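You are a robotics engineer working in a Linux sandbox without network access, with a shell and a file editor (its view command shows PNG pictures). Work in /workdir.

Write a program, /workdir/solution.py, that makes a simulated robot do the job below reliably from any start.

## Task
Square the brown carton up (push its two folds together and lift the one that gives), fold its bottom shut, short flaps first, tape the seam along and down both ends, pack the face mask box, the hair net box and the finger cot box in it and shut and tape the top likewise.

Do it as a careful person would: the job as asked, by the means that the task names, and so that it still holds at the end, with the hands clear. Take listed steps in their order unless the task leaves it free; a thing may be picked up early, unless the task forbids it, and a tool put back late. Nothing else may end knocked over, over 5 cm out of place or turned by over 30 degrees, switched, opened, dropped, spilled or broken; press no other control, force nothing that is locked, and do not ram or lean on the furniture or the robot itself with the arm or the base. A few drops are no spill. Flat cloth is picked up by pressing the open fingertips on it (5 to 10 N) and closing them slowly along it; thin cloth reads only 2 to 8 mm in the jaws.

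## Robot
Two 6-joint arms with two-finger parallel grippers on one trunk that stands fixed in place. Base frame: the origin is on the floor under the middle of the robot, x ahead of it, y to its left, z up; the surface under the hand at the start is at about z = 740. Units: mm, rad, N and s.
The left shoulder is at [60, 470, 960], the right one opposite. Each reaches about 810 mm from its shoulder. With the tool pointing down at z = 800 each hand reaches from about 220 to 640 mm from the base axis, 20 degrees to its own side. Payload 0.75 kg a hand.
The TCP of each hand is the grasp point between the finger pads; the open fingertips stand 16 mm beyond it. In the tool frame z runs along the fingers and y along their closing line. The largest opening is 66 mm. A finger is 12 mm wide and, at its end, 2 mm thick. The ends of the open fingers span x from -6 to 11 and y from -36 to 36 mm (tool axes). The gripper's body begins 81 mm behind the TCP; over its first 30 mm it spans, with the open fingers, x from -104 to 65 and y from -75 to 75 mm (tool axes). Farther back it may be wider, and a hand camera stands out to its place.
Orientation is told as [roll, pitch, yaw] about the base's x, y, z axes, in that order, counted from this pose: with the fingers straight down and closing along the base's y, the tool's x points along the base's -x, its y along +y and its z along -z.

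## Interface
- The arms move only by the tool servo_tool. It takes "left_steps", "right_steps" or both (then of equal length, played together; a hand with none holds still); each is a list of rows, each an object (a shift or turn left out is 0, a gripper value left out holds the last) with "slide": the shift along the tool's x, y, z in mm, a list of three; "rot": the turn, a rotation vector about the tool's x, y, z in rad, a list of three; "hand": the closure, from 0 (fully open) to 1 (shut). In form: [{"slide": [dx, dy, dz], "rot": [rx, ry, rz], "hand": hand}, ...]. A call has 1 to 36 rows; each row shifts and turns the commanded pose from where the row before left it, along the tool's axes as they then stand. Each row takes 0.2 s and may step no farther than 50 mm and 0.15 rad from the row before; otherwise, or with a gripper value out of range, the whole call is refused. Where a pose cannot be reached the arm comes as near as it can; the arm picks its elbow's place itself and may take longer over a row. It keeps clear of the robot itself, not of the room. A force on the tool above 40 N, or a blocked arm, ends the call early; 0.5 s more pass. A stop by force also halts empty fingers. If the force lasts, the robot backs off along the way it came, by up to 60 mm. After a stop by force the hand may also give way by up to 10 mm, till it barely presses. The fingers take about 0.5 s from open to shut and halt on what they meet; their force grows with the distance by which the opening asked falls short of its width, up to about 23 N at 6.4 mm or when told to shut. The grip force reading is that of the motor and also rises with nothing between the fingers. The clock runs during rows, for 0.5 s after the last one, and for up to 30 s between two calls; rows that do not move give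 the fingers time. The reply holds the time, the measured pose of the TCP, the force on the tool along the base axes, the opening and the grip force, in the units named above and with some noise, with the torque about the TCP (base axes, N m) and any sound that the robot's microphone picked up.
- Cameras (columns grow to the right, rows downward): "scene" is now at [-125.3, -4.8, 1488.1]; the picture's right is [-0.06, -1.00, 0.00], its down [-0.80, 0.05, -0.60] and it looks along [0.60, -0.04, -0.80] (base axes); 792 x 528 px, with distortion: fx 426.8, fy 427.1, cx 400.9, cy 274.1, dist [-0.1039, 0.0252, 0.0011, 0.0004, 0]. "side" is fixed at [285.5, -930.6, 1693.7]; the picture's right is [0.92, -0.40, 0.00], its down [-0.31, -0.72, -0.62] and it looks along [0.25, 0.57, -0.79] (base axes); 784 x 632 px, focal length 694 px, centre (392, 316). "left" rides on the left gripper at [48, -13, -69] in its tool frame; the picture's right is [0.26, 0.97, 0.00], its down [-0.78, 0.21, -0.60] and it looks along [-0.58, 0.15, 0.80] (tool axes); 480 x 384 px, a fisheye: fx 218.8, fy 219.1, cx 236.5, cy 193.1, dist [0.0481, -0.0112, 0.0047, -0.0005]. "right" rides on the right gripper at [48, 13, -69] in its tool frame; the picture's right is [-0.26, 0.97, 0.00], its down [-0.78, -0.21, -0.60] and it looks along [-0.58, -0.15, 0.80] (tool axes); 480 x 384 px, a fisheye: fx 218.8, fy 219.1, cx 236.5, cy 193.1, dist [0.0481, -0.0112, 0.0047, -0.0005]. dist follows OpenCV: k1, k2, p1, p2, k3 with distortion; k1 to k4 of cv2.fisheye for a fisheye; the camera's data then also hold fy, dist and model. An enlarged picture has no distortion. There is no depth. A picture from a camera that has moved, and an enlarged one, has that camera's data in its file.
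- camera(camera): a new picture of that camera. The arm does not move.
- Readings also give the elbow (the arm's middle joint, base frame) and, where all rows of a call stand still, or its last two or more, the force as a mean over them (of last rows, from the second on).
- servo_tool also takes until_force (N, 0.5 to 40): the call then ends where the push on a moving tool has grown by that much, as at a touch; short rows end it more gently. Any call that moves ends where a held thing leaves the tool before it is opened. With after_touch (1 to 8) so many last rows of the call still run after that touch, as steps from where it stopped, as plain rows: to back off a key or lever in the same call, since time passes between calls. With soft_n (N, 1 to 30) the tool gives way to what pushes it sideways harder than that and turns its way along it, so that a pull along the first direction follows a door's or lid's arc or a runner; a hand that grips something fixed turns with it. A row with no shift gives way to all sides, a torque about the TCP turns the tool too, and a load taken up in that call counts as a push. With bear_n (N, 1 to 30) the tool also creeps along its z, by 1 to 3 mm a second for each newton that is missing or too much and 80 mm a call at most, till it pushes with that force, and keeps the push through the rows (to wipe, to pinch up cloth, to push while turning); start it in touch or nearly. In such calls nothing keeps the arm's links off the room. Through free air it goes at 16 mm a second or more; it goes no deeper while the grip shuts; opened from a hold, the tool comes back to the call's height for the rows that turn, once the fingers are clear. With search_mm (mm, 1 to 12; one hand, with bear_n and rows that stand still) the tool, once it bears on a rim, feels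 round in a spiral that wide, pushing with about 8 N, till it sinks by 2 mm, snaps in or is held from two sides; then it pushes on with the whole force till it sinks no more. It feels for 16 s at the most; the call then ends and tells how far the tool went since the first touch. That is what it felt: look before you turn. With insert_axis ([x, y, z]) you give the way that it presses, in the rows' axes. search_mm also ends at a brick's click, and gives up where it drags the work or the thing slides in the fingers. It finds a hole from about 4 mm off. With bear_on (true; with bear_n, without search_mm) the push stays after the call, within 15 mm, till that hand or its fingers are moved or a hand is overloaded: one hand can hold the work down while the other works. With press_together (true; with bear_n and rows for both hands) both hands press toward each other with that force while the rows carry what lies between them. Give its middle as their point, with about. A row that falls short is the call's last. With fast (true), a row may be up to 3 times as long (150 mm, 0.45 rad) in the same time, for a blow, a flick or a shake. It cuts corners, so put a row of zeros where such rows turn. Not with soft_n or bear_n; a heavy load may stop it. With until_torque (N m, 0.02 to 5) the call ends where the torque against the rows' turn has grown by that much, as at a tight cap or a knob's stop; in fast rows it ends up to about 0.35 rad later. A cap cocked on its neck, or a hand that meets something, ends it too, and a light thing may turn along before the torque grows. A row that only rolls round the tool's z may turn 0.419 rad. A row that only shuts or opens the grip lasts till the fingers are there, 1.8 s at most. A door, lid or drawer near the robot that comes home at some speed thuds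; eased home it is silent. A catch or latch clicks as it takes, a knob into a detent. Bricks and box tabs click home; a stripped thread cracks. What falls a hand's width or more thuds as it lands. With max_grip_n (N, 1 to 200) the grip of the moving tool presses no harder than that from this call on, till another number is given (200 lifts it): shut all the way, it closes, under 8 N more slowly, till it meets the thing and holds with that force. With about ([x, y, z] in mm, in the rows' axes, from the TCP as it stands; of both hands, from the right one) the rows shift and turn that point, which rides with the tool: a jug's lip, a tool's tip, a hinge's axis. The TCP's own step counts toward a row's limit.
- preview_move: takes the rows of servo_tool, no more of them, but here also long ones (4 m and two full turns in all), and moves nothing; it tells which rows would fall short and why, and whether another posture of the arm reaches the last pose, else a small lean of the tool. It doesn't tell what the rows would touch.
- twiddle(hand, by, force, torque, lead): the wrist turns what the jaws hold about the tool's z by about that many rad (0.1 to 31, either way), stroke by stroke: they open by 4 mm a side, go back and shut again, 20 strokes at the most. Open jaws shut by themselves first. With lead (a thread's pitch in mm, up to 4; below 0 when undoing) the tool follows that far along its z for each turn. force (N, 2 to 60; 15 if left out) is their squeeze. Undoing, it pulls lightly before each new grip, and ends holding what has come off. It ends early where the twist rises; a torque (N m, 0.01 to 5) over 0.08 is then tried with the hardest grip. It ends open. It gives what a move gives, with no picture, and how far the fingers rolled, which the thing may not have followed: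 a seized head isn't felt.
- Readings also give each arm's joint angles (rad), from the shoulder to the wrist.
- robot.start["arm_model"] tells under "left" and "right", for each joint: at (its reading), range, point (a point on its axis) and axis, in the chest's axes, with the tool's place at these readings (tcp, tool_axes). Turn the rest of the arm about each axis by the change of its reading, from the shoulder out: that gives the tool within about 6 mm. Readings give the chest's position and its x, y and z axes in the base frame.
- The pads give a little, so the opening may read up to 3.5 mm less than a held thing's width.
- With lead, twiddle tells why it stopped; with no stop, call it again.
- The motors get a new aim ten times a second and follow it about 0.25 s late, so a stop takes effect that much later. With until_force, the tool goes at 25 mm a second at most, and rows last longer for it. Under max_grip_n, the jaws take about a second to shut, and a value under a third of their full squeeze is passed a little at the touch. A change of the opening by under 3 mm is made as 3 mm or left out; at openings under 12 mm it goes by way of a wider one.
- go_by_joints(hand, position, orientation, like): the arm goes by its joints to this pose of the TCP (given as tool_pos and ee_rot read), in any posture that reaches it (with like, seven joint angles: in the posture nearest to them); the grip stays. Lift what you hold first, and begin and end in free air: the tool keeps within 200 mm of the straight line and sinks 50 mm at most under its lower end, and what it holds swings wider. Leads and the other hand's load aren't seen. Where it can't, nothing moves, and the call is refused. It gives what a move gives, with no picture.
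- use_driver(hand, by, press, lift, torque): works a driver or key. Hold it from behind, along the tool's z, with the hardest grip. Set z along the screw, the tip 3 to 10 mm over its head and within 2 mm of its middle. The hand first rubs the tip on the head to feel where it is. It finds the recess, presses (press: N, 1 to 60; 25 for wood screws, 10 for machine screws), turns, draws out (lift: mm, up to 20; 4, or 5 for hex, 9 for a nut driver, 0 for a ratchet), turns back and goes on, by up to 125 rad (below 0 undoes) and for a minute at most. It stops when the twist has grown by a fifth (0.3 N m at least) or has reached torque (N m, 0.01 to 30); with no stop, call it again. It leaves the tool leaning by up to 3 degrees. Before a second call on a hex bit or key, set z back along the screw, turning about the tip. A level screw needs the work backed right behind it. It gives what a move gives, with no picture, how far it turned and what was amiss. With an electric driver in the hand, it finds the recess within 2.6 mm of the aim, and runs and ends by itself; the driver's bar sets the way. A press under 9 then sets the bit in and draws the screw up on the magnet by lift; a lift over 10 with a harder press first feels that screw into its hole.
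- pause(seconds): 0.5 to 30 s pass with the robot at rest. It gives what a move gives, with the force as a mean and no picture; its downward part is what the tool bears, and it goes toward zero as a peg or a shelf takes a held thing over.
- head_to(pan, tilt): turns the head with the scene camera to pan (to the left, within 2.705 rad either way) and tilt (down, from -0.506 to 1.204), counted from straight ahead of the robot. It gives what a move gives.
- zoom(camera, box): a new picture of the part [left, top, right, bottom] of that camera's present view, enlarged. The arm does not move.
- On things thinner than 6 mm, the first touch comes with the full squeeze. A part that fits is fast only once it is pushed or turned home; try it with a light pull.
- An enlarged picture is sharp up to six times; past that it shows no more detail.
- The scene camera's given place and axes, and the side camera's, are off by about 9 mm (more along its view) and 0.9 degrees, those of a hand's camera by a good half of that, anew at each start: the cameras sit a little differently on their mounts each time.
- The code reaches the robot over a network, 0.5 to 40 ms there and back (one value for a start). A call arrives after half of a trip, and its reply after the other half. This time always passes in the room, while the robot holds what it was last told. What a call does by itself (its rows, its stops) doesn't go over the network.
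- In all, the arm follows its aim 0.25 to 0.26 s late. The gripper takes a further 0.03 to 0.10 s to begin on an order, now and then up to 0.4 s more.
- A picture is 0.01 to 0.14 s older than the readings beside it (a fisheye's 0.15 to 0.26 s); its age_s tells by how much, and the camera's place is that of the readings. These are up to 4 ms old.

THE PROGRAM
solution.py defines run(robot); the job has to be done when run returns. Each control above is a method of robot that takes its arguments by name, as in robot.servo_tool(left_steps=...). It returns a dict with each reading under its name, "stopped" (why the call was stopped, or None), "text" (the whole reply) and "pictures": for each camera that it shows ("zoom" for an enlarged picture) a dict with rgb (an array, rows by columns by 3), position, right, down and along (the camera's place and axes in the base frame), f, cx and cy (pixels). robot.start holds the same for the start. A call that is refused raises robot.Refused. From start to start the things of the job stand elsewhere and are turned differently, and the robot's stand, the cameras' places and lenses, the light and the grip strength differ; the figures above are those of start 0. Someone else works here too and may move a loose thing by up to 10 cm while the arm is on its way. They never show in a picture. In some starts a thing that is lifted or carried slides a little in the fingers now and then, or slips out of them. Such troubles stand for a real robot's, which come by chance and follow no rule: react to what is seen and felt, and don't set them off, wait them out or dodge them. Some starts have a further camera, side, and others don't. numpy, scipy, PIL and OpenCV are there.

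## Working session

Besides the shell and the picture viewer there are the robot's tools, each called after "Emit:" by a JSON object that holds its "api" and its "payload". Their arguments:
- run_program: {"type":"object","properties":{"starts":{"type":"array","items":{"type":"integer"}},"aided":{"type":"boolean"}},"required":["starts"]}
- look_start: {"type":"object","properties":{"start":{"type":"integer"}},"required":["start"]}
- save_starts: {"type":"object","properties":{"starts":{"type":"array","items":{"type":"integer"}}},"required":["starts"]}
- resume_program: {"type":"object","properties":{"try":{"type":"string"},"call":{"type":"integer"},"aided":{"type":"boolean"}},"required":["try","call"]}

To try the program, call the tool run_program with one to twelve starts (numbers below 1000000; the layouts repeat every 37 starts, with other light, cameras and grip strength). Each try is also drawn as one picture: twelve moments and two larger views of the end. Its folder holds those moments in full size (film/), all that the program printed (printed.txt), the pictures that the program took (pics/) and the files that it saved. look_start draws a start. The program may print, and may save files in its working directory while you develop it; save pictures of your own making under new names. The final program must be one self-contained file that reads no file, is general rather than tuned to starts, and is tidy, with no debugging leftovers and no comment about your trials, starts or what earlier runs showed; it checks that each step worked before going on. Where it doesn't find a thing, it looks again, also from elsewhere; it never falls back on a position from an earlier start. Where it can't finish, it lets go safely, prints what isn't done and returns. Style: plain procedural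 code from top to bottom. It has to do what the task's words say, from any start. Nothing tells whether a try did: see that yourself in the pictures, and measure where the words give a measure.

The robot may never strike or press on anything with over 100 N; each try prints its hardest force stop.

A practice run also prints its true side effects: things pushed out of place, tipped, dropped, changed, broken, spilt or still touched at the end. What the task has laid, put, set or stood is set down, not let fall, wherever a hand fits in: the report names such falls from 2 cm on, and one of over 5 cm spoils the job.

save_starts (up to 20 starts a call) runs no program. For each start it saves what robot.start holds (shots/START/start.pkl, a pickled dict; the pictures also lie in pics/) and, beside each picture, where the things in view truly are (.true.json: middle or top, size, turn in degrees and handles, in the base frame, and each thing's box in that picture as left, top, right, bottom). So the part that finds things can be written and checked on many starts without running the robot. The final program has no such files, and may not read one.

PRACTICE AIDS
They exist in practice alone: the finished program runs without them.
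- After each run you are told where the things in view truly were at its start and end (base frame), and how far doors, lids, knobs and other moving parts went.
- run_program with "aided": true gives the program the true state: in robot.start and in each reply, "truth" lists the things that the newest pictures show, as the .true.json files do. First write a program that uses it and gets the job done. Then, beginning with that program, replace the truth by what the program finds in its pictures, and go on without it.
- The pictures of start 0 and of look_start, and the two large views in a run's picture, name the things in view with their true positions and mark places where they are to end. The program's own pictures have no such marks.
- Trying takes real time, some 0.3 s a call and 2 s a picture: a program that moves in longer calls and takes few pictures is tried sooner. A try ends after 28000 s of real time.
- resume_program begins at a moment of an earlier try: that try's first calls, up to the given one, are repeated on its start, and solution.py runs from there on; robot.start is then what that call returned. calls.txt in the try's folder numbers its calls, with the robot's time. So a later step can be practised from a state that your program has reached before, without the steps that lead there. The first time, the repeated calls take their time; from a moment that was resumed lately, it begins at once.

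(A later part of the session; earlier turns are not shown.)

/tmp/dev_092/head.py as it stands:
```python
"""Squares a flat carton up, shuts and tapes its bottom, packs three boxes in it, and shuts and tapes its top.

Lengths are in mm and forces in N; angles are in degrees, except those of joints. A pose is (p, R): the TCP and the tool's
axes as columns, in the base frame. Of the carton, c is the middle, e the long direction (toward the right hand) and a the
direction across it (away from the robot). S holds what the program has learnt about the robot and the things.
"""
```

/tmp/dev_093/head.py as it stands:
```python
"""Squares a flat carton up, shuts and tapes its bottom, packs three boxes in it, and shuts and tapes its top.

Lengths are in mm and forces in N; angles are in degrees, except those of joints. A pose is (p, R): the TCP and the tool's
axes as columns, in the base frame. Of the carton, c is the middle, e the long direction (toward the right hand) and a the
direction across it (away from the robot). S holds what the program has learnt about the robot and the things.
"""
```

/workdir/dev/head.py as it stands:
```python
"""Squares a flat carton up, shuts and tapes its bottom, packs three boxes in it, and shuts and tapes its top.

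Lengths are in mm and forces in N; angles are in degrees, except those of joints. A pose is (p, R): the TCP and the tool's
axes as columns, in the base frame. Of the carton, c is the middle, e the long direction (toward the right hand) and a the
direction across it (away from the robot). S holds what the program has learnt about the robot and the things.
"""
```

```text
truly, at the start (base frame, mm): brown carton middle [424.0, -278.0, 742.0], turned -39.0 degrees; face mask box middle [378.0, 15.0, 765.0], turned 95.0 degrees; brown carton inside top [396.0, -313.0, 828.0], turned -39.0 degrees; hair net box middle [465.0, 22.0, 763.0], turned 95.0 degrees; finger cot box middle [551.0, 29.0, 761.0], turned 95.0 degrees; order tray middle [465.0, 22.0, 745.0], turned 95.0 degrees; brown carton left bottom flap middle [340.0, -326.0, 749.0], turned to 0.0 degrees (shut 90.0, open 0.0); brown carton left top flap middle [454.0, -187.0, 749.0], turned to 0.0 degrees (shut 90.0, open 0.0); brown carton front bottom flap middle [364.0, -351.0, 742.0], turned to 0.0 degrees (shut 90.0, open 0.0); brown carton left wall middle [397.0, -256.0, 749.0], turned to 2.0 degrees (shut 90.0, open 0.0); brown carton front top flap middle [483.0, -206.0, 742.0], turned to 0.0 degrees (shut 90.0, open 0.0); brown carton back bottom flap middle [496.0, -459.0, 752.0], turned to 0.0 degrees (shut 90.0, open 0.0); brown carton back wall middle [555.0, -386.0, 752.0], turned to 178.0 degrees (shut 90.0, open 0.0); brown carton right bottom flap middle [525.0, -478.0, 745.0], turned to -0.0 degrees (shut 90.0, open 0.0); brown carton back top flap middle [615.0, -314.0, 752.0], turned to 0.0 degrees (shut 90.0, open 0.0); red tape gun middle [448.0, -650.0, 769.0], turned 9.0 degrees
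truly, at the end (base frame, mm): brown carton middle [455.0, -200.0, 792.0], turned -69.0 degrees; face mask box middle [357.0, -184.0, 768.0], turned 111.0 degrees; brown carton inside top [374.0, -232.0, 748.0], turned -69.0 degrees; hair net box middle [359.0, -185.0, 808.0], turned 110.0 degrees; finger cot box middle [398.0, -291.0, 764.0], turned -69.0 degrees; red tape gun middle [434.0, -651.0, 769.0], turned 9.0 degrees; brown carton right top flap middle [403.0, -309.0, 839.0], turned to 89.9 degrees (shut 90.0, open 0.0); brown carton right wall middle [420.0, -348.0, 792.0], turned to 87.7 degrees (shut 90.0, open 0.0); brown carton back top flap middle [336.0, -254.0, 843.0], turned to 90.2 degrees (shut 90.0, open 0.0); brown carton back wall middle [296.0, -270.0, 792.0], turned to 92.3 degrees (shut 90.0, open 0.0); brown carton right bottom flap middle [402.0, -309.0, 745.0], turned to 89.7 degrees (shut 90.0, open 0.0); brown carton front top flap middle [415.0, -216.0, 843.0], turned to 90.2 degrees (shut 90.0, open 0.0)
truly, parts that move: brown carton left bottom flap turns from 90 (shut) to 0 (open) degrees: 0 at the start, 0 to 105.2 on the way, 89.7 at the end; brown carton left top flap turns from 90 (shut) to 0 (open) degrees: 0 at the start, 0 to 96.8 on the way, 89.9 at the end; brown carton front bottom flap turns from 90 (shut) to 0 (open) degrees: 0 at the start, -1.5 to 90.3 on the way, 90 at the end; brown carton left wall turns from 90 (shut) to 0 (open) degrees: 2 at the start, 2 to 116.7 on the way, 87.7 at the end; brown carton front top flap turns from 90 (shut) to 0 (open) degrees: 0 at the start, -1.2 to 90.3 on the way, 90.2 at the end; brown carton back bottom flap turns from 90 (shut) to 0 (open) degrees: 0 at the start,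 -1.1 to 90.3 on the way, 90 at the end; brown carton back wall turns from 90 (shut) to 0 (open) degrees: 178 at the start, 63.3 to 178 on the way, 92.3 at the end; brown carton right bottom flap turns from 90 (shut) to 0 (open) degrees: -0 at the start, -0 to 112.2 on the way, 89.7 at the end
The carton is packed and taped shut.

start 49: the program ran to its end; ended at 1230 s after 772 calls; force stops 0; side effects: none; picture: runs/093_start49/film.png
truly, at the start (base frame, mm): face mask box middle [462.0, 65.0, 765.0], turned 110.0 degrees; brown carton inside top [506.0, -188.0, 828.0], turned -103.0 degrees; hair net box middle [544.0, 95.0, 763.0], turned 110.0 degrees; finger cot box middle [625.0, 125.0, 761.0], turned 110.0 degrees; brown carton back bottom flap middle [421.0, -343.0, 752.0], turned to 0.0 degrees (shut 90.0, open 0.0); brown carton right bottom flap middle [417.0, -378.0, 745.0], turned to -0.0 degrees (shut 90.0, open 0.0); brown carton front bottom flap middle [458.0, -177.0, 742.0], turned to 0.0 degrees (shut 90.0, open 0.0); brown carton back wall middle [512.0, -363.0, 752.0], turned to 178.0 degrees (shut 90.0, open 0.0); brown carton left bottom flap middle [469.0, -144.0, 749.0], turned to 0.0 degrees (shut 90.0, open 0.0); brown carton right wall middle [505.0, -398.0, 745.0], turned to 2.0 degrees (shut 90.0, open 0.0); brown carton left wall middle [557.0, -163.0, 749.0], turned to 2.0 degrees (shut 90.0, open 0.0); order tray middle [544.0, 95.0, 745.0], turned 110.0 degrees; brown carton back top flap middle [604.0, -384.0, 752.0], turned to 0.0 degrees (shut 90.0, open 0.0); brown carton front top flap middle [641.0, -218.0, 742.0], turned to 0.0 degrees (shut 90.0, open 0.0); brown carton left top flap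 middle [645.0, -183.0, 749.0], turned to 0.0 degrees (shut 90.0, open 0.0); red tape gun middle [530.0, -577.0, 769.0], turned 26.0 degrees
truly, at the end (base frame, mm): brown carton middle [456.0, -154.0, 792.0], turned -68.0 degrees; face mask box middle [358.0, -136.0, 768.0], turned 112.0 degrees; brown carton inside top [376.0, -187.0, 748.0], turned -68.0 degrees; hair net box middle [358.0, -138.0, 808.0], turned 112.0 degrees; finger cot box middle [401.0, -246.0, 764.0], turned -67.0 degrees; red tape gun middle [519.0, -589.0, 769.0], turned 26.0 degrees; brown carton right top flap middle [406.0, -263.0, 839.0], turned to 89.9 degrees (shut 90.0, open 0.0); brown carton right wall middle [423.0, -303.0, 792.0], turned to 87.7 degrees (shut 90.0, open 0.0); brown carton back top flap middle [338.0, -209.0, 843.0], turned to 90.2 degrees (shut 90.0, open 0.0); brown carton back wall middle [298.0, -226.0, 792.0], turned to 92.3 degrees (shut 90.0, open 0.0); brown carton right bottom flap middle [406.0, -263.0, 745.0], turned to 89.7 degrees (shut 90.0, open 0.0)
truly, parts that move: brown carton back bottom flap turns from 90 (shut) to 0 (open) degrees: 0 at the start, -2.4 to 90.3 on the way, 90 at the end; brown carton right bottom flap turns from 90 (shut) to 0 (open) degrees: -0 at the start, -0 to 111.1 on the way, 89.7 at the end; brown carton front bottom flap turns from 90 (shut) to 0 (open) degrees: 0 at the start, -1.4 to 90.3 on the way, 90 at the end; brown carton back wall turns from 90 (shut) to 0 (open) degrees: 178 at the start, 63 to 178 on the way, 92.3 at the end; brown carton left bottom flap turns from 90 (shut) to 0 (open) degrees: 0 at the start, 0 to 100.9 on the way, 89.7 at the end; brown carton right wall turns from 90 (shut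) to 0 (open) degrees: 2 at the start, 2 to 117 on the way, 87.7 at the end; brown carton left wall turns from 90 (shut) to 0 (open) degrees: 2 at the start, 2 to 117 on the way, 87.7 at the end; brown carton back top flap turns from 90 (shut) to 0 (open) degrees: 0 at the start, -0.4 to 90.3 on the way, 90.2 at the end
Once more, because a move was refused: it found no way there; nothing moved
The carton is packed and taped shut.

start 54: the program ran to its end; ended at 1235 s after 759 calls; force stops 0; side effects: none; picture: runs/093_start54/film.png
truly, at the start (base frame, mm): brown carton middle [389.0, -265.0, 742.0], turned -75.0 degrees; face mask box middle [463.0, -45.0, 765.0], turned -177.0 degrees; brown carton inside top [346.0, -277.0, 828.0], turned -75.0 degrees; hair net box middle [458.0, 43.0, 763.0], turned -177.0 degrees; finger cot box middle [453.0, 129.0, 761.0], turned -177.0 degrees; order tray middle [458.0, 43.0, 745.0], turned -177.0 degrees; brown carton back bottom flap middle [343.0, -454.0, 752.0], turned to 0.0 degrees (shut 90.0, open 0.0); brown carton left wall middle [379.0, -231.0, 749.0], turned to 2.0 degrees (shut 90.0, open 0.0); brown carton left top flap middle [466.0, -207.0, 749.0], turned to 0.0 degrees (shut 90.0, open 0.0); brown carton back wall middle [434.0, -429.0, 752.0], turned to 178.0 degrees (shut 90.0, open 0.0); brown carton right bottom flap middle [356.0, -486.0, 745.0], turned to -0.0 degrees (shut 90.0, open 0.0); brown carton front bottom flap middle [298.0, -290.0, 742.0], turned to 0.0 degrees (shut 90.0, open 0.0); brown carton left bottom flap middle [293.0, -255.0, 749.0], turned to 0.0 degrees (shut 90.0, open 0.0); brown carton front top flap middle [479.0, -240.0, 742.0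], turned to 0.0 degrees (shut 90.0, open 0.0); brown carton back top flap middle [524.0, -404.0, 752.0], turned to 0.0 degrees (shut 90.0, open 0.0); red tape gun middle [418.0, -667.0, 769.0], turned 20.0 degrees
truly, at the end (base frame, mm): brown carton middle [408.0, -183.0, 792.0], turned -73.0 degrees; face mask box middle [318.0, -159.0, 768.0], turned 105.0 degrees; brown carton inside top [325.0, -208.0, 748.0], turned -73.0 degrees; hair net box middle [314.0, -159.0, 808.0], turned 107.0 degrees; finger cot box middle [345.0, -270.0, 764.0], turned -73.0 degrees; red tape gun middle [401.0, -671.0, 769.0], turned 20.0 degrees; brown carton right top flap middle [347.0, -287.0, 839.0], turned to 89.9 degrees (shut 90.0, open 0.0); brown carton right wall middle [360.0, -328.0, 792.0], turned to 87.7 degrees (shut 90.0, open 0.0); brown carton back top flap middle [285.0, -226.0, 843.0], turned to 90.2 degrees (shut 90.0, open 0.0); brown carton right bottom flap middle [347.0, -287.0, 745.0], turned to 89.7 degrees (shut 90.0, open 0.0); brown carton front top flap middle [367.0, -195.0, 843.0], turned to 90.2 degrees (shut 90.0, open 0.0); brown carton back wall middle [243.0, -239.0, 792.0], turned to 92.3 degrees (shut 90.0, open 0.0)
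truly, parts that move: brown carton back bottom flap turns from 90 (shut) to 0 (open) degrees: 0 at the start, -1.9 to 90.3 on the way, 90 at the end; brown carton left wall turns from 90 (shut) to 0 (open) degrees: 2 at the start, 2 to 116.2 on the way, 87.7 at the end; brown carton left top flap turns from 90 (shut) to 0 (open) degrees: 0 at the start, -0.1 to 94.7 on the way, 89.9 at the end; brown carton back wall turns from 90 (shut) to 0 (open) degrees: 178 at the start, 63.8 to 178 on the way, 92.3 at the end; brown carton right bottom flap turns from 90 (shut) to 0 (open) degrees: -0 at the start, -0.1 to 116.9 on the way, 89.7 at the end; brown carton front bottom flap turns from 90 (shut) to 0 (open) degrees: 0 at the start, -1.2 to 90.3 on the way, 90 at the end; brown carton left bottom flap turns from 90 (shut) to 0 (open) degrees: 0 at the start, 0 to 96.1 on the way, 89.7 at the end; brown carton front top flap turns from 90 (shut) to 0 (open) degrees: 0 at the start, -3.3 to 90.3 on the way, 90.2 at the end
Once more, because the carton does not open
The carton is packed and taped shut.

start 56: the program ran to its end; ended at 1240 s after 784 calls; force stops 0; side effects: none; picture: runs/093_start56/film.png
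truly, at the start (base frame, mm): face mask box middle [640.0, 147.0, 765.0], turned -57.0 degrees; brown carton inside top [446.0, -188.0, 828.0], turned -99.0 degrees; hair net box middle [566.0, 99.0, 763.0], turned -57.0 degrees; finger cot box middle [494.0, 53.0, 761.0], turned -57.0 degrees; brown carton back wall middle [462.0, -363.0, 752.0], turned to 178.0 degrees (shut 90.0, open 0.0); brown carton back bottom flap middle [369.0, -348.0, 752.0], turned to 0.0 degrees (shut 90.0, open 0.0); brown carton back top flap middle [554.0, -379.0, 752.0], turned to 0.0 degrees (shut 90.0, open 0.0); brown carton right bottom flap middle [367.0, -383.0, 745.0], turned to -0.0 degrees (shut 90.0, open 0.0); brown carton left wall middle [495.0, -161.0, 749.0], turned to 2.0 degrees (shut 90.0, open 0.0); brown carton front bottom flap middle [397.0, -180.0, 742.0], turned to 0.0 degrees (shut 90.0, open 0.0); brown carton left bottom flap middle [407.0, -146.0, 749.0], turned to 0.0 degrees (shut 90.0, open 0.0); brown carton front top flap middle [582.0, -211.0, 742.0], turned to 0.0 degrees (shut 90.0, open 0.0); brown carton left top flap middle [584.0, -176.0, 749.0], turned to 0.0 degrees (shut 90.0, open 0.0); red tape gun middle [480.0, -645.0, 769.0], turned 7.0 degrees; order tray middle [566.0, 99.0, 745.0], turned -57.0 degrees
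truly, at the end (base frame, mm): brown carton middle [469.0, -164.0, 792.0], turned -70.0 degrees; face mask box middle [375.0, -148.0, 768.0], turned -70.0 degrees; brown carton inside top [388.0, -194.0, 748.0], turned -70.0 degrees; hair net box middle [375.0, -147.0, 808.0], turned -70.0 degrees; finger cot box middle [413.0, -253.0, 764.0], turned 110.0 degrees; red tape gun middle [461.0, -652.0, 769.0], turned 7.0 degrees; brown carton right top flap middle [415.0, -272.0, 839.0], turned to 89.9 degrees (shut 90.0, open 0.0); brown carton right wall middle [431.0, -312.0, 792.0], turned to 87.7 degrees (shut 90.0, open 0.0); brown carton back top flap middle [349.0, -216.0, 843.0], turned to 90.2 degrees (shut 90.0, open 0.0); brown carton back wall middle [309.0, -231.0, 792.0], turned to 92.3 degrees (shut 90.0, open 0.0)
truly, parts that move: brown carton back wall turns from 90 (shut) to 0 (open) degrees: 178 at the start, 63 to 178 on the way, 92.3 at the end; brown carton back bottom flap turns from 90 (shut) to 0 (open) degrees: 0 at the start, -2.1 to 90.3 on the way, 90 at the end; brown carton back top flap turns from 90 (shut) to 0 (open) degrees: 0 at the start, -0.5 to 90.3 on the way, 90.2 at the end; brown carton right bottom flap turns from 90 (shut) to 0 (open) degrees: -0 at the start, -0 to 115 on the way, 89.7 at the end; brown carton left wall turns from 90 (shut) to 0 (open) degrees: 2 at the start, 2 to 117 on the way, 87.7 at the end; brown carton front bottom flap turns from 90 (shut) to 0 (open) degrees: 0 at the start, -1.5 to 90.3 on the way, 90 at the end; brown carton left bottom flap turns from 90 (shut) to 0 (open) degrees: 0 at the start, 0 to 97.2 on the way, 89.7 at the end; brown carton front top flap turns from 90 (shut) to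 0 (open) degrees: 0 at the start, -2.1 to 90.3 on the way, 90.2 at the end
The carton is packed and taped shut.

start 58: the program ran to its end; ended at 1194 s after 735 calls; force stops 0; side effects: none; picture: runs/093_start58/film.png
truly, at the start (base frame, mm): face mask box middle [477.0, 184.0, 765.0], turned 86.0 degrees; brown carton inside top [410.0, -53.0, 828.0], turned -97.0 degrees; hair net box middle [564.0, 178.0, 763.0], turned 86.0 degrees; finger cot box middle [650.0, 173.0, 761.0], turned 86.0 degrees; brown carton front bottom flap middle [361.0, -46.0, 742.0], turned to 0.0 degrees (shut 90.0, open 0.0); brown carton left bottom flap middle [369.0, -12.0, 749.0], turned to 0.0 degrees (shut 90.0, open 0.0); brown carton back bottom flap middle [339.0, -215.0, 752.0], turned to 0.0 degrees (shut 90.0, open 0.0); brown carton left wall middle [458.0, -23.0, 749.0], turned to 2.0 degrees (shut 90.0, open 0.0); brown carton back wall middle [432.0, -227.0, 752.0], turned to 178.0 degrees (shut 90.0, open 0.0); brown carton right bottom flap middle [339.0, -250.0, 745.0], turned to -0.0 degrees (shut 90.0, open 0.0); brown carton right wall middle [428.0, -262.0, 745.0], turned to 2.0 degrees (shut 90.0, open 0.0); brown carton left top flap middle [547.0, -35.0, 749.0], turned to 0.0 degrees (shut 90.0, open 0.0); brown carton front top flap middle [547.0, -70.0, 742.0], turned to 0.0 degrees (shut 90.0, open 0.0); brown carton back top flap middle [525.0, -239.0, 752.0], turned to 0.0 degrees (shut 90.0, open 0.0); brown carton right top flap middle [517.0, -273.0, 745.0], turned to -0.0 degrees (shut 90.0, open 0.0); order tray middle [564.0, 178.0, 745.0], turned 86.0 degrees
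truly, at the end (base frame, mm): brown carton middle [458.0, -159.0, 792.0], turned -69.0 degrees; face mask box middle [362.0, -144.0, 768.0], turned 112.0 degrees; brown carton inside top [377.0, -191.0, 748.0], turned -69.0 degrees; hair net box middle [361.0, -144.0, 808.0], turned 111.0 degrees; finger cot box middle [403.0, -248.0, 764.0], turned -67.0 degrees; red tape gun middle [419.0, -570.0, 769.0], turned -3.0 degrees; brown carton right top flap middle [406.0, -268.0, 839.0], turned to 89.9 degrees (shut 90.0, open 0.0); brown carton right wall middle [423.0, -308.0, 792.0], turned to 87.7 degrees (shut 90.0, open 0.0); brown carton back top flap middle [339.0, -213.0, 843.0], turned to 90.2 degrees (shut 90.0, open 0.0); brown carton back wall middle [299.0, -229.0, 792.0], turned to 92.3 degrees (shut 90.0, open 0.0); brown carton right bottom flap middle [405.0, -268.0, 745.0], turned to 89.7 degrees (shut 90.0, open 0.0)
truly, parts that move: brown carton front bottom flap turns from 90 (shut) to 0 (open) degrees: 0 at the start, -1.5 to 90.3 on the way, 90 at the end; brown carton left bottom flap turns from 90 (shut) to 0 (open) degrees: 0 at the start, 0 to 98.8 on the way, 89.7 at the end; brown carton back bottom flap turns from 90 (shut) to 0 (open) degrees: 0 at the start, -1.6 to 90.3 on the way, 90 at the end; brown carton left wall turns from 90 (shut) to 0 (open) degrees: 2 at the start, 2 to 116 on the way, 87.7 at the end; brown carton back wall turns from 90 (shut) to 0 (open) degrees: 178 at the start, 64 to 178 on the way, 92.3 at the end; brown carton right bottom flap turns from 90 (shut) to 0 (open) degrees: -0 at the start, -0 to 111.9 on the way, 89.7 at the end; brown carton right wall turns from 90 (shut) to 0 (open) degrees: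 2 at the start, 2 to 116 on the way, 87.7 at the end; brown carton left top flap turns from 90 (shut) to 0 (open) degrees: 0 at the start, 0 to 96.4 on the way, 89.9 at the end
The carton is packed and taped shut.

start 63: the program ran to its end; ended at 1228 s after 775 calls; force stops 1, the hardest at 40 N; side effects: none; picture: runs/093_start63/film.png
truly, at the start (base frame, mm): brown carton middle [410.0, -136.0, 742.0], turned -72.0 degrees; face mask box middle [426.0, 102.0, 765.0], turned 94.0 degrees; brown carton inside top [367.0, -150.0, 828.0], turned -72.0 degrees; hair net box middle [513.0, 108.0, 763.0], turned 94.0 degrees; finger cot box middle [599.0, 115.0, 761.0], turned 94.0 degrees; brown carton back wall middle [461.0, -298.0, 752.0], turned to 178.0 degrees (shut 90.0, open 0.0); brown carton back bottom flap middle [371.0, -327.0, 752.0], turned to 0.0 degrees (shut 90.0, open 0.0); brown carton back top flap middle [550.0, -270.0, 752.0], turned to 0.0 degrees (shut 90.0, open 0.0); brown carton front bottom flap middle [320.0, -165.0, 742.0], turned to 0.0 degrees (shut 90.0, open 0.0); brown carton left wall middle [399.0, -103.0, 749.0], turned to 2.0 degrees (shut 90.0, open 0.0); brown carton left bottom flap middle [313.0, -130.0, 749.0], turned to 0.0 degrees (shut 90.0, open 0.0); brown carton front top flap middle [499.0, -108.0, 742.0], turned to 0.0 degrees (shut 90.0, open 0.0); brown carton left top flap middle [485.0, -76.0, 749.0], turned to 0.0 degrees (shut 90.0, open 0.0); red tape gun middle [395.0, -500.0, 769.0], turned -11.0 degrees
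truly, at the end (base frame, mm): brown carton middle [458.0, -168.0, 792.0], turned -70.0 degrees; face mask box middle [366.0, -151.0, 768.0], turned 109.0 degrees; brown carton inside top [376.0, -198.0, 748.0], turned -70.0 degrees; hair net box middle [360.0, -149.0, 808.0], turned 110.0 degrees; finger cot box middle [400.0, -258.0, 764.0], turned -70.0 degrees; red tape gun middle [382.0, -498.0, 769.0], turned -11.0 degrees; brown carton right top flap middle [403.0, -276.0, 839.0], turned to 89.9 degrees (shut 90.0, open 0.0); brown carton right wall middle [419.0, -316.0, 792.0], turned to 87.7 degrees (shut 90.0, open 0.0); brown carton back top flap middle [338.0, -219.0, 843.0], turned to 90.2 degrees (shut 90.0, open 0.0); brown carton back wall middle [297.0, -234.0, 792.0], turned to 92.3 degrees (shut 90.0, open 0.0); brown carton front top flap middle [417.0, -183.0, 843.0], turned to 90.2 degrees (shut 90.0, open 0.0)
truly, parts that move: brown carton back wall turns from 90 (shut) to 0 (open) degrees: 178 at the start, 63 to 178 on the way, 92.3 at the end; brown carton back bottom flap turns from 90 (shut) to 0 (open) degrees: 0 at the start, -0.9 to 90.3 on the way, 90 at the end; brown carton back top flap turns from 90 (shut) to 0 (open) degrees: 0 at the start, -0.9 to 90.3 on the way, 90.2 at the end; brown carton front bottom flap turns from 90 (shut) to 0 (open) degrees: 0 at the start, -1.5 to 90.3 on the way, 90 at the end; brown carton left wall turns from 90 (shut) to 0 (open) degrees: 2 at the start, 2 to 117 on the way, 87.7 at the end; brown carton left bottom flap turns from 90 (shut) to 0 (open) degrees: 0 at the start, 0 to 103.9 on the way, 89.7 at the end; brown carton front top flap turns from 90 (shut) to 0 (open) degrees: 0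 at the start, -1.4 to 90.3 on the way, 90.2 at the end; brown carton left top flap turns from 90 (shut) to 0 (open) degrees: 0 at the start, 0 to 97 on the way, 89.9 at the end
Once more, because a move was stopped: stopped in row 2 (left hand): the force on the tool passed its limit at 40 N (the readings are from after the stop); the commanded pose is now the measured one
The carton is packed and taped shut.

start 68: the program ran to its end; ended at 1215 s after 729 calls; force stops 0; side effects: none; picture: runs/093_start68/film.png
truly, at the start (base frame, mm): brown carton middle [400.0, -222.0, 742.0], turned -116.0 degrees; face mask box middle [520.0, 105.0, 765.0], turned -76.0 degrees; brown carton inside top [361.0, -202.0, 828.0], turned -116.0 degrees; hair net box middle [435.0, 84.0, 763.0], turned -76.0 degrees; finger cot box middle [351.0, 64.0, 761.0], turned -76.0 degrees; order tray middle [435.0, 84.0, 745.0], turned -76.0 degrees; brown carton left bottom flap middle [336.0, -150.0, 749.0], turned to 0.0 degrees (shut 90.0, open 0.0); brown carton front bottom flap middle [316.0, -180.0, 742.0], turned to 0.0 degrees (shut 90.0, open 0.0); brown carton back bottom flap middle [241.0, -332.0, 752.0], turned to 0.0 degrees (shut 90.0, open 0.0); brown carton back wall middle [325.0, -374.0, 752.0], turned to 178.0 degrees (shut 90.0, open 0.0); brown carton left wall middle [416.0, -190.0, 749.0], turned to 2.0 degrees (shut 90.0, open 0.0); brown carton left top flap middle [497.0, -230.0, 749.0], turned to 0.0 degrees (shut 90.0, open 0.0); brown carton front top flap middle [484.0, -264.0, 742.0], turned to 0.0 degrees (shut 90.0, open 0.0); brown carton back top flap middle [409.0, -416.0, 752.0], turned to 0.0 degrees (shut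 90.0, open 0.0)
truly, at the end (base frame, mm): brown carton middle [442.0, -188.0, 792.0], turned -73.0 degrees; face mask box middle [344.0, -166.0, 768.0], turned -73.0 degrees; brown carton inside top [359.0, -214.0, 748.0], turned -73.0 degrees; hair net box middle [345.0, -165.0, 808.0], turned -73.0 degrees; finger cot box middle [378.0, -274.0, 764.0], turned 108.0 degrees; red tape gun middle [359.0, -624.0, 769.0], turned 13.0 degrees; brown carton right top flap middle [382.0, -292.0, 839.0], turned to 89.9 degrees (shut 90.0, open 0.0); brown carton right wall middle [396.0, -333.0, 792.0], turned to 87.7 degrees (shut 90.0, open 0.0); brown carton back top flap middle [319.0, -233.0, 843.0], turned to 90.2 degrees (shut 90.0, open 0.0); brown carton back wall middle [278.0, -246.0, 792.0], turned to 92.3 degrees (shut 90.0, open 0.0); brown carton front top flap middle [401.0, -201.0, 843.0], turned to 90.2 degrees (shut 90.0, open 0.0)
truly, parts that move: brown carton left bottom flap turns from 90 (shut) to 0 (open) degrees: 0 at the start, 0 to 100.3 on the way, 89.7 at the end; brown carton front bottom flap turns from 90 (shut) to 0 (open) degrees: 0 at the start, -1.5 to 90.3 on the way, 90 at the end; brown carton back bottom flap turns from 90 (shut) to 0 (open) degrees: 0 at the start, -1.9 to 90.3 on the way, 90 at the end; brown carton back wall turns from 90 (shut) to 0 (open) degrees: 178 at the start, 64 to 178 on the way, 92.3 at the end; brown carton left wall turns from 90 (shut) to 0 (open) degrees: 2 at the start, 2 to 116 on the way, 87.7 at the end; brown carton left top flap turns from 90 (shut) to 0 (open) degrees: 0 at the start, 0 to 97 on the way, 89.9 at the end; brown carton front top flap turns from 90 (shut) to 0 (open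) degrees: 0 at the start, -1 to 90.3 on the way, 90.2 at the end; brown carton back top flap turns from 90 (shut) to 0 (open) degrees: 0 at the start, -0.4 to 90.3 on the way, 90.2 at the end
The carton is packed and taped shut.

start 72: the program ran to its end; ended at 1206 s after 723 calls; force stops 0; side effects: none; picture: runs/093_start72/film.png
truly, at the start (base frame, mm): brown carton middle [331.0, -70.0, 742.0], turned -72.0 degrees; face mask box middle [287.0, 335.0, 765.0], turned 1.0 degrees; brown carton inside top [288.0, -83.0, 828.0], turned -72.0 degrees; hair net box middle [288.0, 247.0, 763.0], turned 1.0 degrees; finger cot box middle [289.0, 161.0, 761.0], turned 1.0 degrees; order tray middle [288.0, 247.0, 745.0], turned 1.0 degrees; brown carton left wall middle [320.0, -36.0, 749.0], turned to 2.0 degrees (shut 90.0, open 0.0); brown carton left bottom flap middle [234.0, -63.0, 749.0], turned to 0.0 degrees (shut 90.0, open 0.0); brown carton front bottom flap middle [241.0, -98.0, 742.0], turned to 0.0 degrees (shut 90.0, open 0.0); brown carton left top flap middle [406.0, -9.0, 749.0], turned to 0.0 degrees (shut 90.0, open 0.0); brown carton front top flap middle [420.0, -41.0, 742.0], turned to 0.0 degrees (shut 90.0, open 0.0); brown carton back wall middle [382.0, -232.0, 752.0], turned to 178.0 degrees (shut 90.0, open 0.0); brown carton back bottom flap middle [293.0, -260.0, 752.0], turned to 0.0 degrees (shut 90.0, open 0.0); brown carton back top flap middle [472.0, -203.0, 752.0], turned to 0.0 degrees (shut 90.0, open 0.0); brown carton right wall middle [393.0, -265.0, 745.0], turned to 2.0 degrees (shut 90.0, open 0.0); brown carton right bottom flap middle [307.0, -292.0, 745.0], turned to -0.0 degrees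 (shut 90.0, open 0.0)
truly, at the end (base frame, mm): brown carton middle [456.0, -165.0, 792.0], turned -69.0 degrees; face mask box middle [359.0, -148.0, 768.0], turned 111.0 degrees; brown carton inside top [375.0, -195.0, 748.0], turned -69.0 degrees; hair net box middle [358.0, -147.0, 808.0], turned 110.0 degrees; finger cot box middle [397.0, -252.0, 764.0], turned -69.0 degrees; red tape gun middle [374.0, -425.0, 769.0], turned -12.0 degrees; brown carton right top flap middle [403.0, -273.0, 839.0], turned to 89.9 degrees (shut 90.0, open 0.0); brown carton right wall middle [419.0, -312.0, 792.0], turned to 87.7 degrees (shut 90.0, open 0.0); brown carton back top flap middle [336.0, -217.0, 843.0], turned to 90.2 degrees (shut 90.0, open 0.0); brown carton back wall middle [296.0, -232.0, 792.0], turned to 92.3 degrees (shut 90.0, open 0.0); brown carton right bottom flap middle [402.0, -273.0, 745.0], turned to 89.7 degrees (shut 90.0, open 0.0)
truly, parts that move: brown carton left wall turns from 90 (shut) to 0 (open) degrees: 2 at the start, 2 to 115.5 on the way, 87.7 at the end; brown carton left bottom flap turns from 90 (shut) to 0 (open) degrees: 0 at the start, 0 to 100 on the way, 89.7 at the end; brown carton front bottom flap turns from 90 (shut) to 0 (open) degrees: 0 at the start, -1.5 to 90.3 on the way, 90 at the end; brown carton left top flap turns from 90 (shut) to 0 (open) degrees: 0 at the start, 0 to 97 on the way, 89.9 at the end; brown carton front top flap turns from 90 (shut) to 0 (open) degrees: 0 at the start, -1.6 to 90.3 on the way, 90.2 at the end; brown carton back wall turns from 90 (shut) to 0 (open) degrees: 178 at the start, 64.4 to 178 on the way, 92.3 at the end; brown carton back bottom flap turns from 90 (shut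) to 0 (open) degrees: 0 at the start, -1.1 to 90.3 on the way, 90 at the end; brown carton back top flap turns from 90 (shut) to 0 (open) degrees: 0 at the start, -1.3 to 90.3 on the way, 90.2 at the end
The carton is packed and taped shut.

start 73: the program ran to its end; ended at 1222 s after 779 calls; force stops 0; side effects: none; picture: runs/093_start73/film.png
truly, at the start (base frame, mm): brown carton middle [353.0, -185.0, 742.0], turned -90.0 degrees; face mask box middle [399.0, 149.0, 765.0], turned 75.0 degrees; brown carton inside top [308.0, -185.0, 828.0], turned -90.0 degrees; hair net box middle [484.0, 126.0, 763.0], turned 75.0 degrees; finger cot box middle [567.0, 104.0, 761.0], turned 75.0 degrees; brown carton back wall middle [353.0, -355.0, 752.0], turned to 178.0 degrees (shut 90.0, open 0.0); brown carton back top flap middle [447.0, -355.0, 752.0], turned to 0.0 degrees (shut 90.0, open 0.0); brown carton left wall middle [353.0, -150.0, 749.0], turned to 2.0 degrees (shut 90.0, open 0.0); brown carton front top flap middle [447.0, -185.0, 742.0], turned to 0.0 degrees (shut 90.0, open 0.0); brown carton left top flap middle [443.0, -150.0, 749.0], turned to 0.0 degrees (shut 90.0, open 0.0); brown carton back bottom flap middle [259.0, -355.0, 752.0], turned to 0.0 degrees (shut 90.0, open 0.0); brown carton front bottom flap middle [259.0, -185.0, 742.0], turned to 0.0 degrees (shut 90.0, open 0.0); brown carton left bottom flap middle [263.0, -150.0, 749.0], turned to 0.0 degrees (shut 90.0, open 0.0); order tray middle [484.0, 126.0, 745.0], turned 75.0 degrees; red tape gun middle [373.0, -600.0, 769.0], turned 0.0 degrees
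truly, at the end (base frame, mm): brown carton middle [455.0, -164.0, 792.0], turned -70.0 degrees; face mask box middle [365.0, -147.0, 768.0], turned 109.0 degrees; brown carton inside top [373.0, -194.0, 748.0], turned -70.0 degrees; hair net box middle [358.0, -144.0, 808.0], turned 110.0 degrees; finger cot box middle [403.0, -254.0, 764.0], turned -69.0 degrees; red tape gun middle [358.0, -597.0, 769.0], turned 0.0 degrees; brown carton right top flap middle [400.0, -271.0, 839.0], turned to 90.0 degrees (shut 90.0, open 0.0); brown carton right wall middle [417.0, -311.0, 792.0], turned to 87.7 degrees (shut 90.0, open 0.0); brown carton back top flap middle [335.0, -215.0, 843.0], turned to 90.2 degrees (shut 90.0, open 0.0); brown carton back wall middle [294.0, -230.0, 792.0], turned to 92.3 degrees (shut 90.0, open 0.0)
truly, parts that move: brown carton back wall turns from 90 (shut) to 0 (open) degrees: 178 at the start, 64 to 178 on the way, 92.3 at the end; brown carton back top flap turns from 90 (shut) to 0 (open) degrees: 0 at the start, -1.1 to 90.3 on the way, 90.2 at the end; brown carton left wall turns from 90 (shut) to 0 (open) degrees: 2 at the start, 2 to 116 on the way, 87.7 at the end; brown carton front top flap turns from 90 (shut) to 0 (open) degrees: 0 at the start, -1.5 to 90.3 on the way, 90.2 at the end; brown carton left top flap turns from 90 (shut) to 0 (open) degrees: 0 at the start, 0 to 97 on the way, 89.9 at the end; brown carton back bottom flap turns from 90 (shut) to 0 (open) degrees: 0 at the start, -1.4 to 90.3 on the way, 90 at the end; brown carton front bottom flap turns from 90 (shut) to 0 (open) degrees: 0 at the start, -1.2 to 90.3 on the way, 90 at the end; brown carton left bottom flap turns from 90 (shut) to 0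 (open) degrees: 0 at the start, 0 to 97.9 on the way, 89.7 at the end
Once more, because a move was stopped: stopped in row 6 (left hand): the held thing left the tool; the commanded pose is now the measured one
Once more, because a move was stopped: stopped in row 6 (left hand): the held thing left the tool; the commanded pose is now the measured one
The carton is packed and taped shut.
```

```bash
cd /workdir && ls && cat tools/final.py && wc -l dev/*.py
```

```text
__pycache__
dev
mk.sh
pics
runs
shots
solution.py
start0
tools
view
"""Builds the tidy file from the dev parts: final.py [OUT]"""
import ast,sys,re,subprocess
DEBUG={'note','gnote','bnote','say','seen_note','cal_note','plan_note','gun_note','tape_note','held_note','log_reply','resume','fail_note'}
src=open('/workdir/dev/head.py').read()+''.join(open('/workdir/dev/%s.py'%f).read() for f in 'base v f cal s1 s2 s3 s4 t1'.split())
src=src[:src.index('\n\ndebug_run = run')].replace('        if skipped(k): continue\n','').replace(" + ' %s %s' % (ways[h][-1].round(2), q)",'')
lines=src.split('\n')
for n in sorted((n for n in ast.walk(ast.parse(src)) if isinstance(n,ast.Expr) and isinstance(n.value,ast.Call) and getattr(n.value.func,'id','') in DEBUG),key=lambda n:(-n.lineno,-n.col_offset)):
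    assert n.lineno==n.end_lineno
    l=lines[n.lineno-1]; l=l[:n.col_offset].rstrip('; ')+l[n.end_col_offset:]
    if l.strip(): lines[n.lineno-1]=l
    else: del lines[n.lineno-1]
src='\n'.join(lines)
src=re.sub(r'\n+(# -----)',r'\n\n\n\1',src)
out=sys.argv[1] if len(sys.argv)>1 else '/workdir/solution.py'
open(out,'w').write(src); compile(src,out,'exec')
print(out,src.count('\n'),'lines, longest',max(map(len,src.split('\n'))))
tree=ast.parse(src); import builtins
defined={n.name for n in ast.walk(tree) if isinstance(n,(ast.FunctionDef,ast.ClassDef))}; stored={n.id for n in ast.walk(tree) if isinstance(n,ast.Name) and isinstance(n.ctx,ast.Store)}|{n.arg for n in ast.walk(tree) if isinstance(n,ast.arg)}|{n.name for n in ast.walk(tree) if isinstance(n,ast.ExceptHandler)}|{(n.asname or n.name) for n in ast.walk(tree) if isinstance(n,ast.alias)}
used={n.id for n in ast.walk(tree) if isinstance(n,ast.Name) and isinstance(n.ctx,ast.Load)}
print('undefined',used-defined-stored-set(dir(builtins)),'unused',(defined|stored)-used-{'run','_',None})
for f in ast.walk(tree):
    if isinstance(f,ast.FunctionDef):
        st={n.id for n in ast.walk(f) if isinstance(n,ast.Name) and isinstance(n.ctx,ast.Store)}|{a.arg for a in f.args.args}; ld={n.id for n in ast.walk(f) if isinstance(n,ast.Name) and isinstance(n.ctx,ast.Load)}
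        if st-ld-{'_'}: print(f.name,'unused',st-ld-{'_'})
    93 dev/aid.py
   546 dev/base.py
   225 dev/base_v1.py
   299 dev/base_v2.py
    60 dev/c1.py
    64 dev/cal.py
    37 dev/cam_old.py
   252 dev/dbg.py
   125 dev/dbg_v2.py
    20 dev/e1.py
    36 dev/e10.py
    60 dev/e11.py
    42 dev/e12.py
    35 dev/e13.py
    27 dev/e14.py
    23 dev/e15.py
    35 dev/e16.py
    26 dev/e17.py
    42 dev/e18.py
    25 dev/e19.py
    33 dev/e2.py
    33 dev/e20.py
    48 dev/e21.py
    37 dev/e22.py
    44 dev/e23.py
    19 dev/e24.py
    33 dev/e25.py
    19 dev/e26.py
    14 dev/e27.py
    16 dev/e28.py
    18 dev/e29.py
    25 dev/e3.py
    59 dev/e30.py
    21 dev/e31.py
    17 dev/e32.py
    22 dev/e33.py
    27 dev/e4.py
    22 dev/e5.py
    20 dev/e6.py
    18 dev/e7.py
    22 dev/e8.py
    38 dev/e9.py
   215 dev/f.py
   121 dev/fit0.py
    34 dev/gun0.py
     6 dev/head.py
   326 dev/s1.py
   133 dev/s1_old.py
   121 dev/s2.py
   307 dev/s3.py
   222 dev/s4.py
    86 dev/t1.py
    23 dev/t2.py
   210 dev/v.py
   174 dev/v_area.py
  4655 total
```

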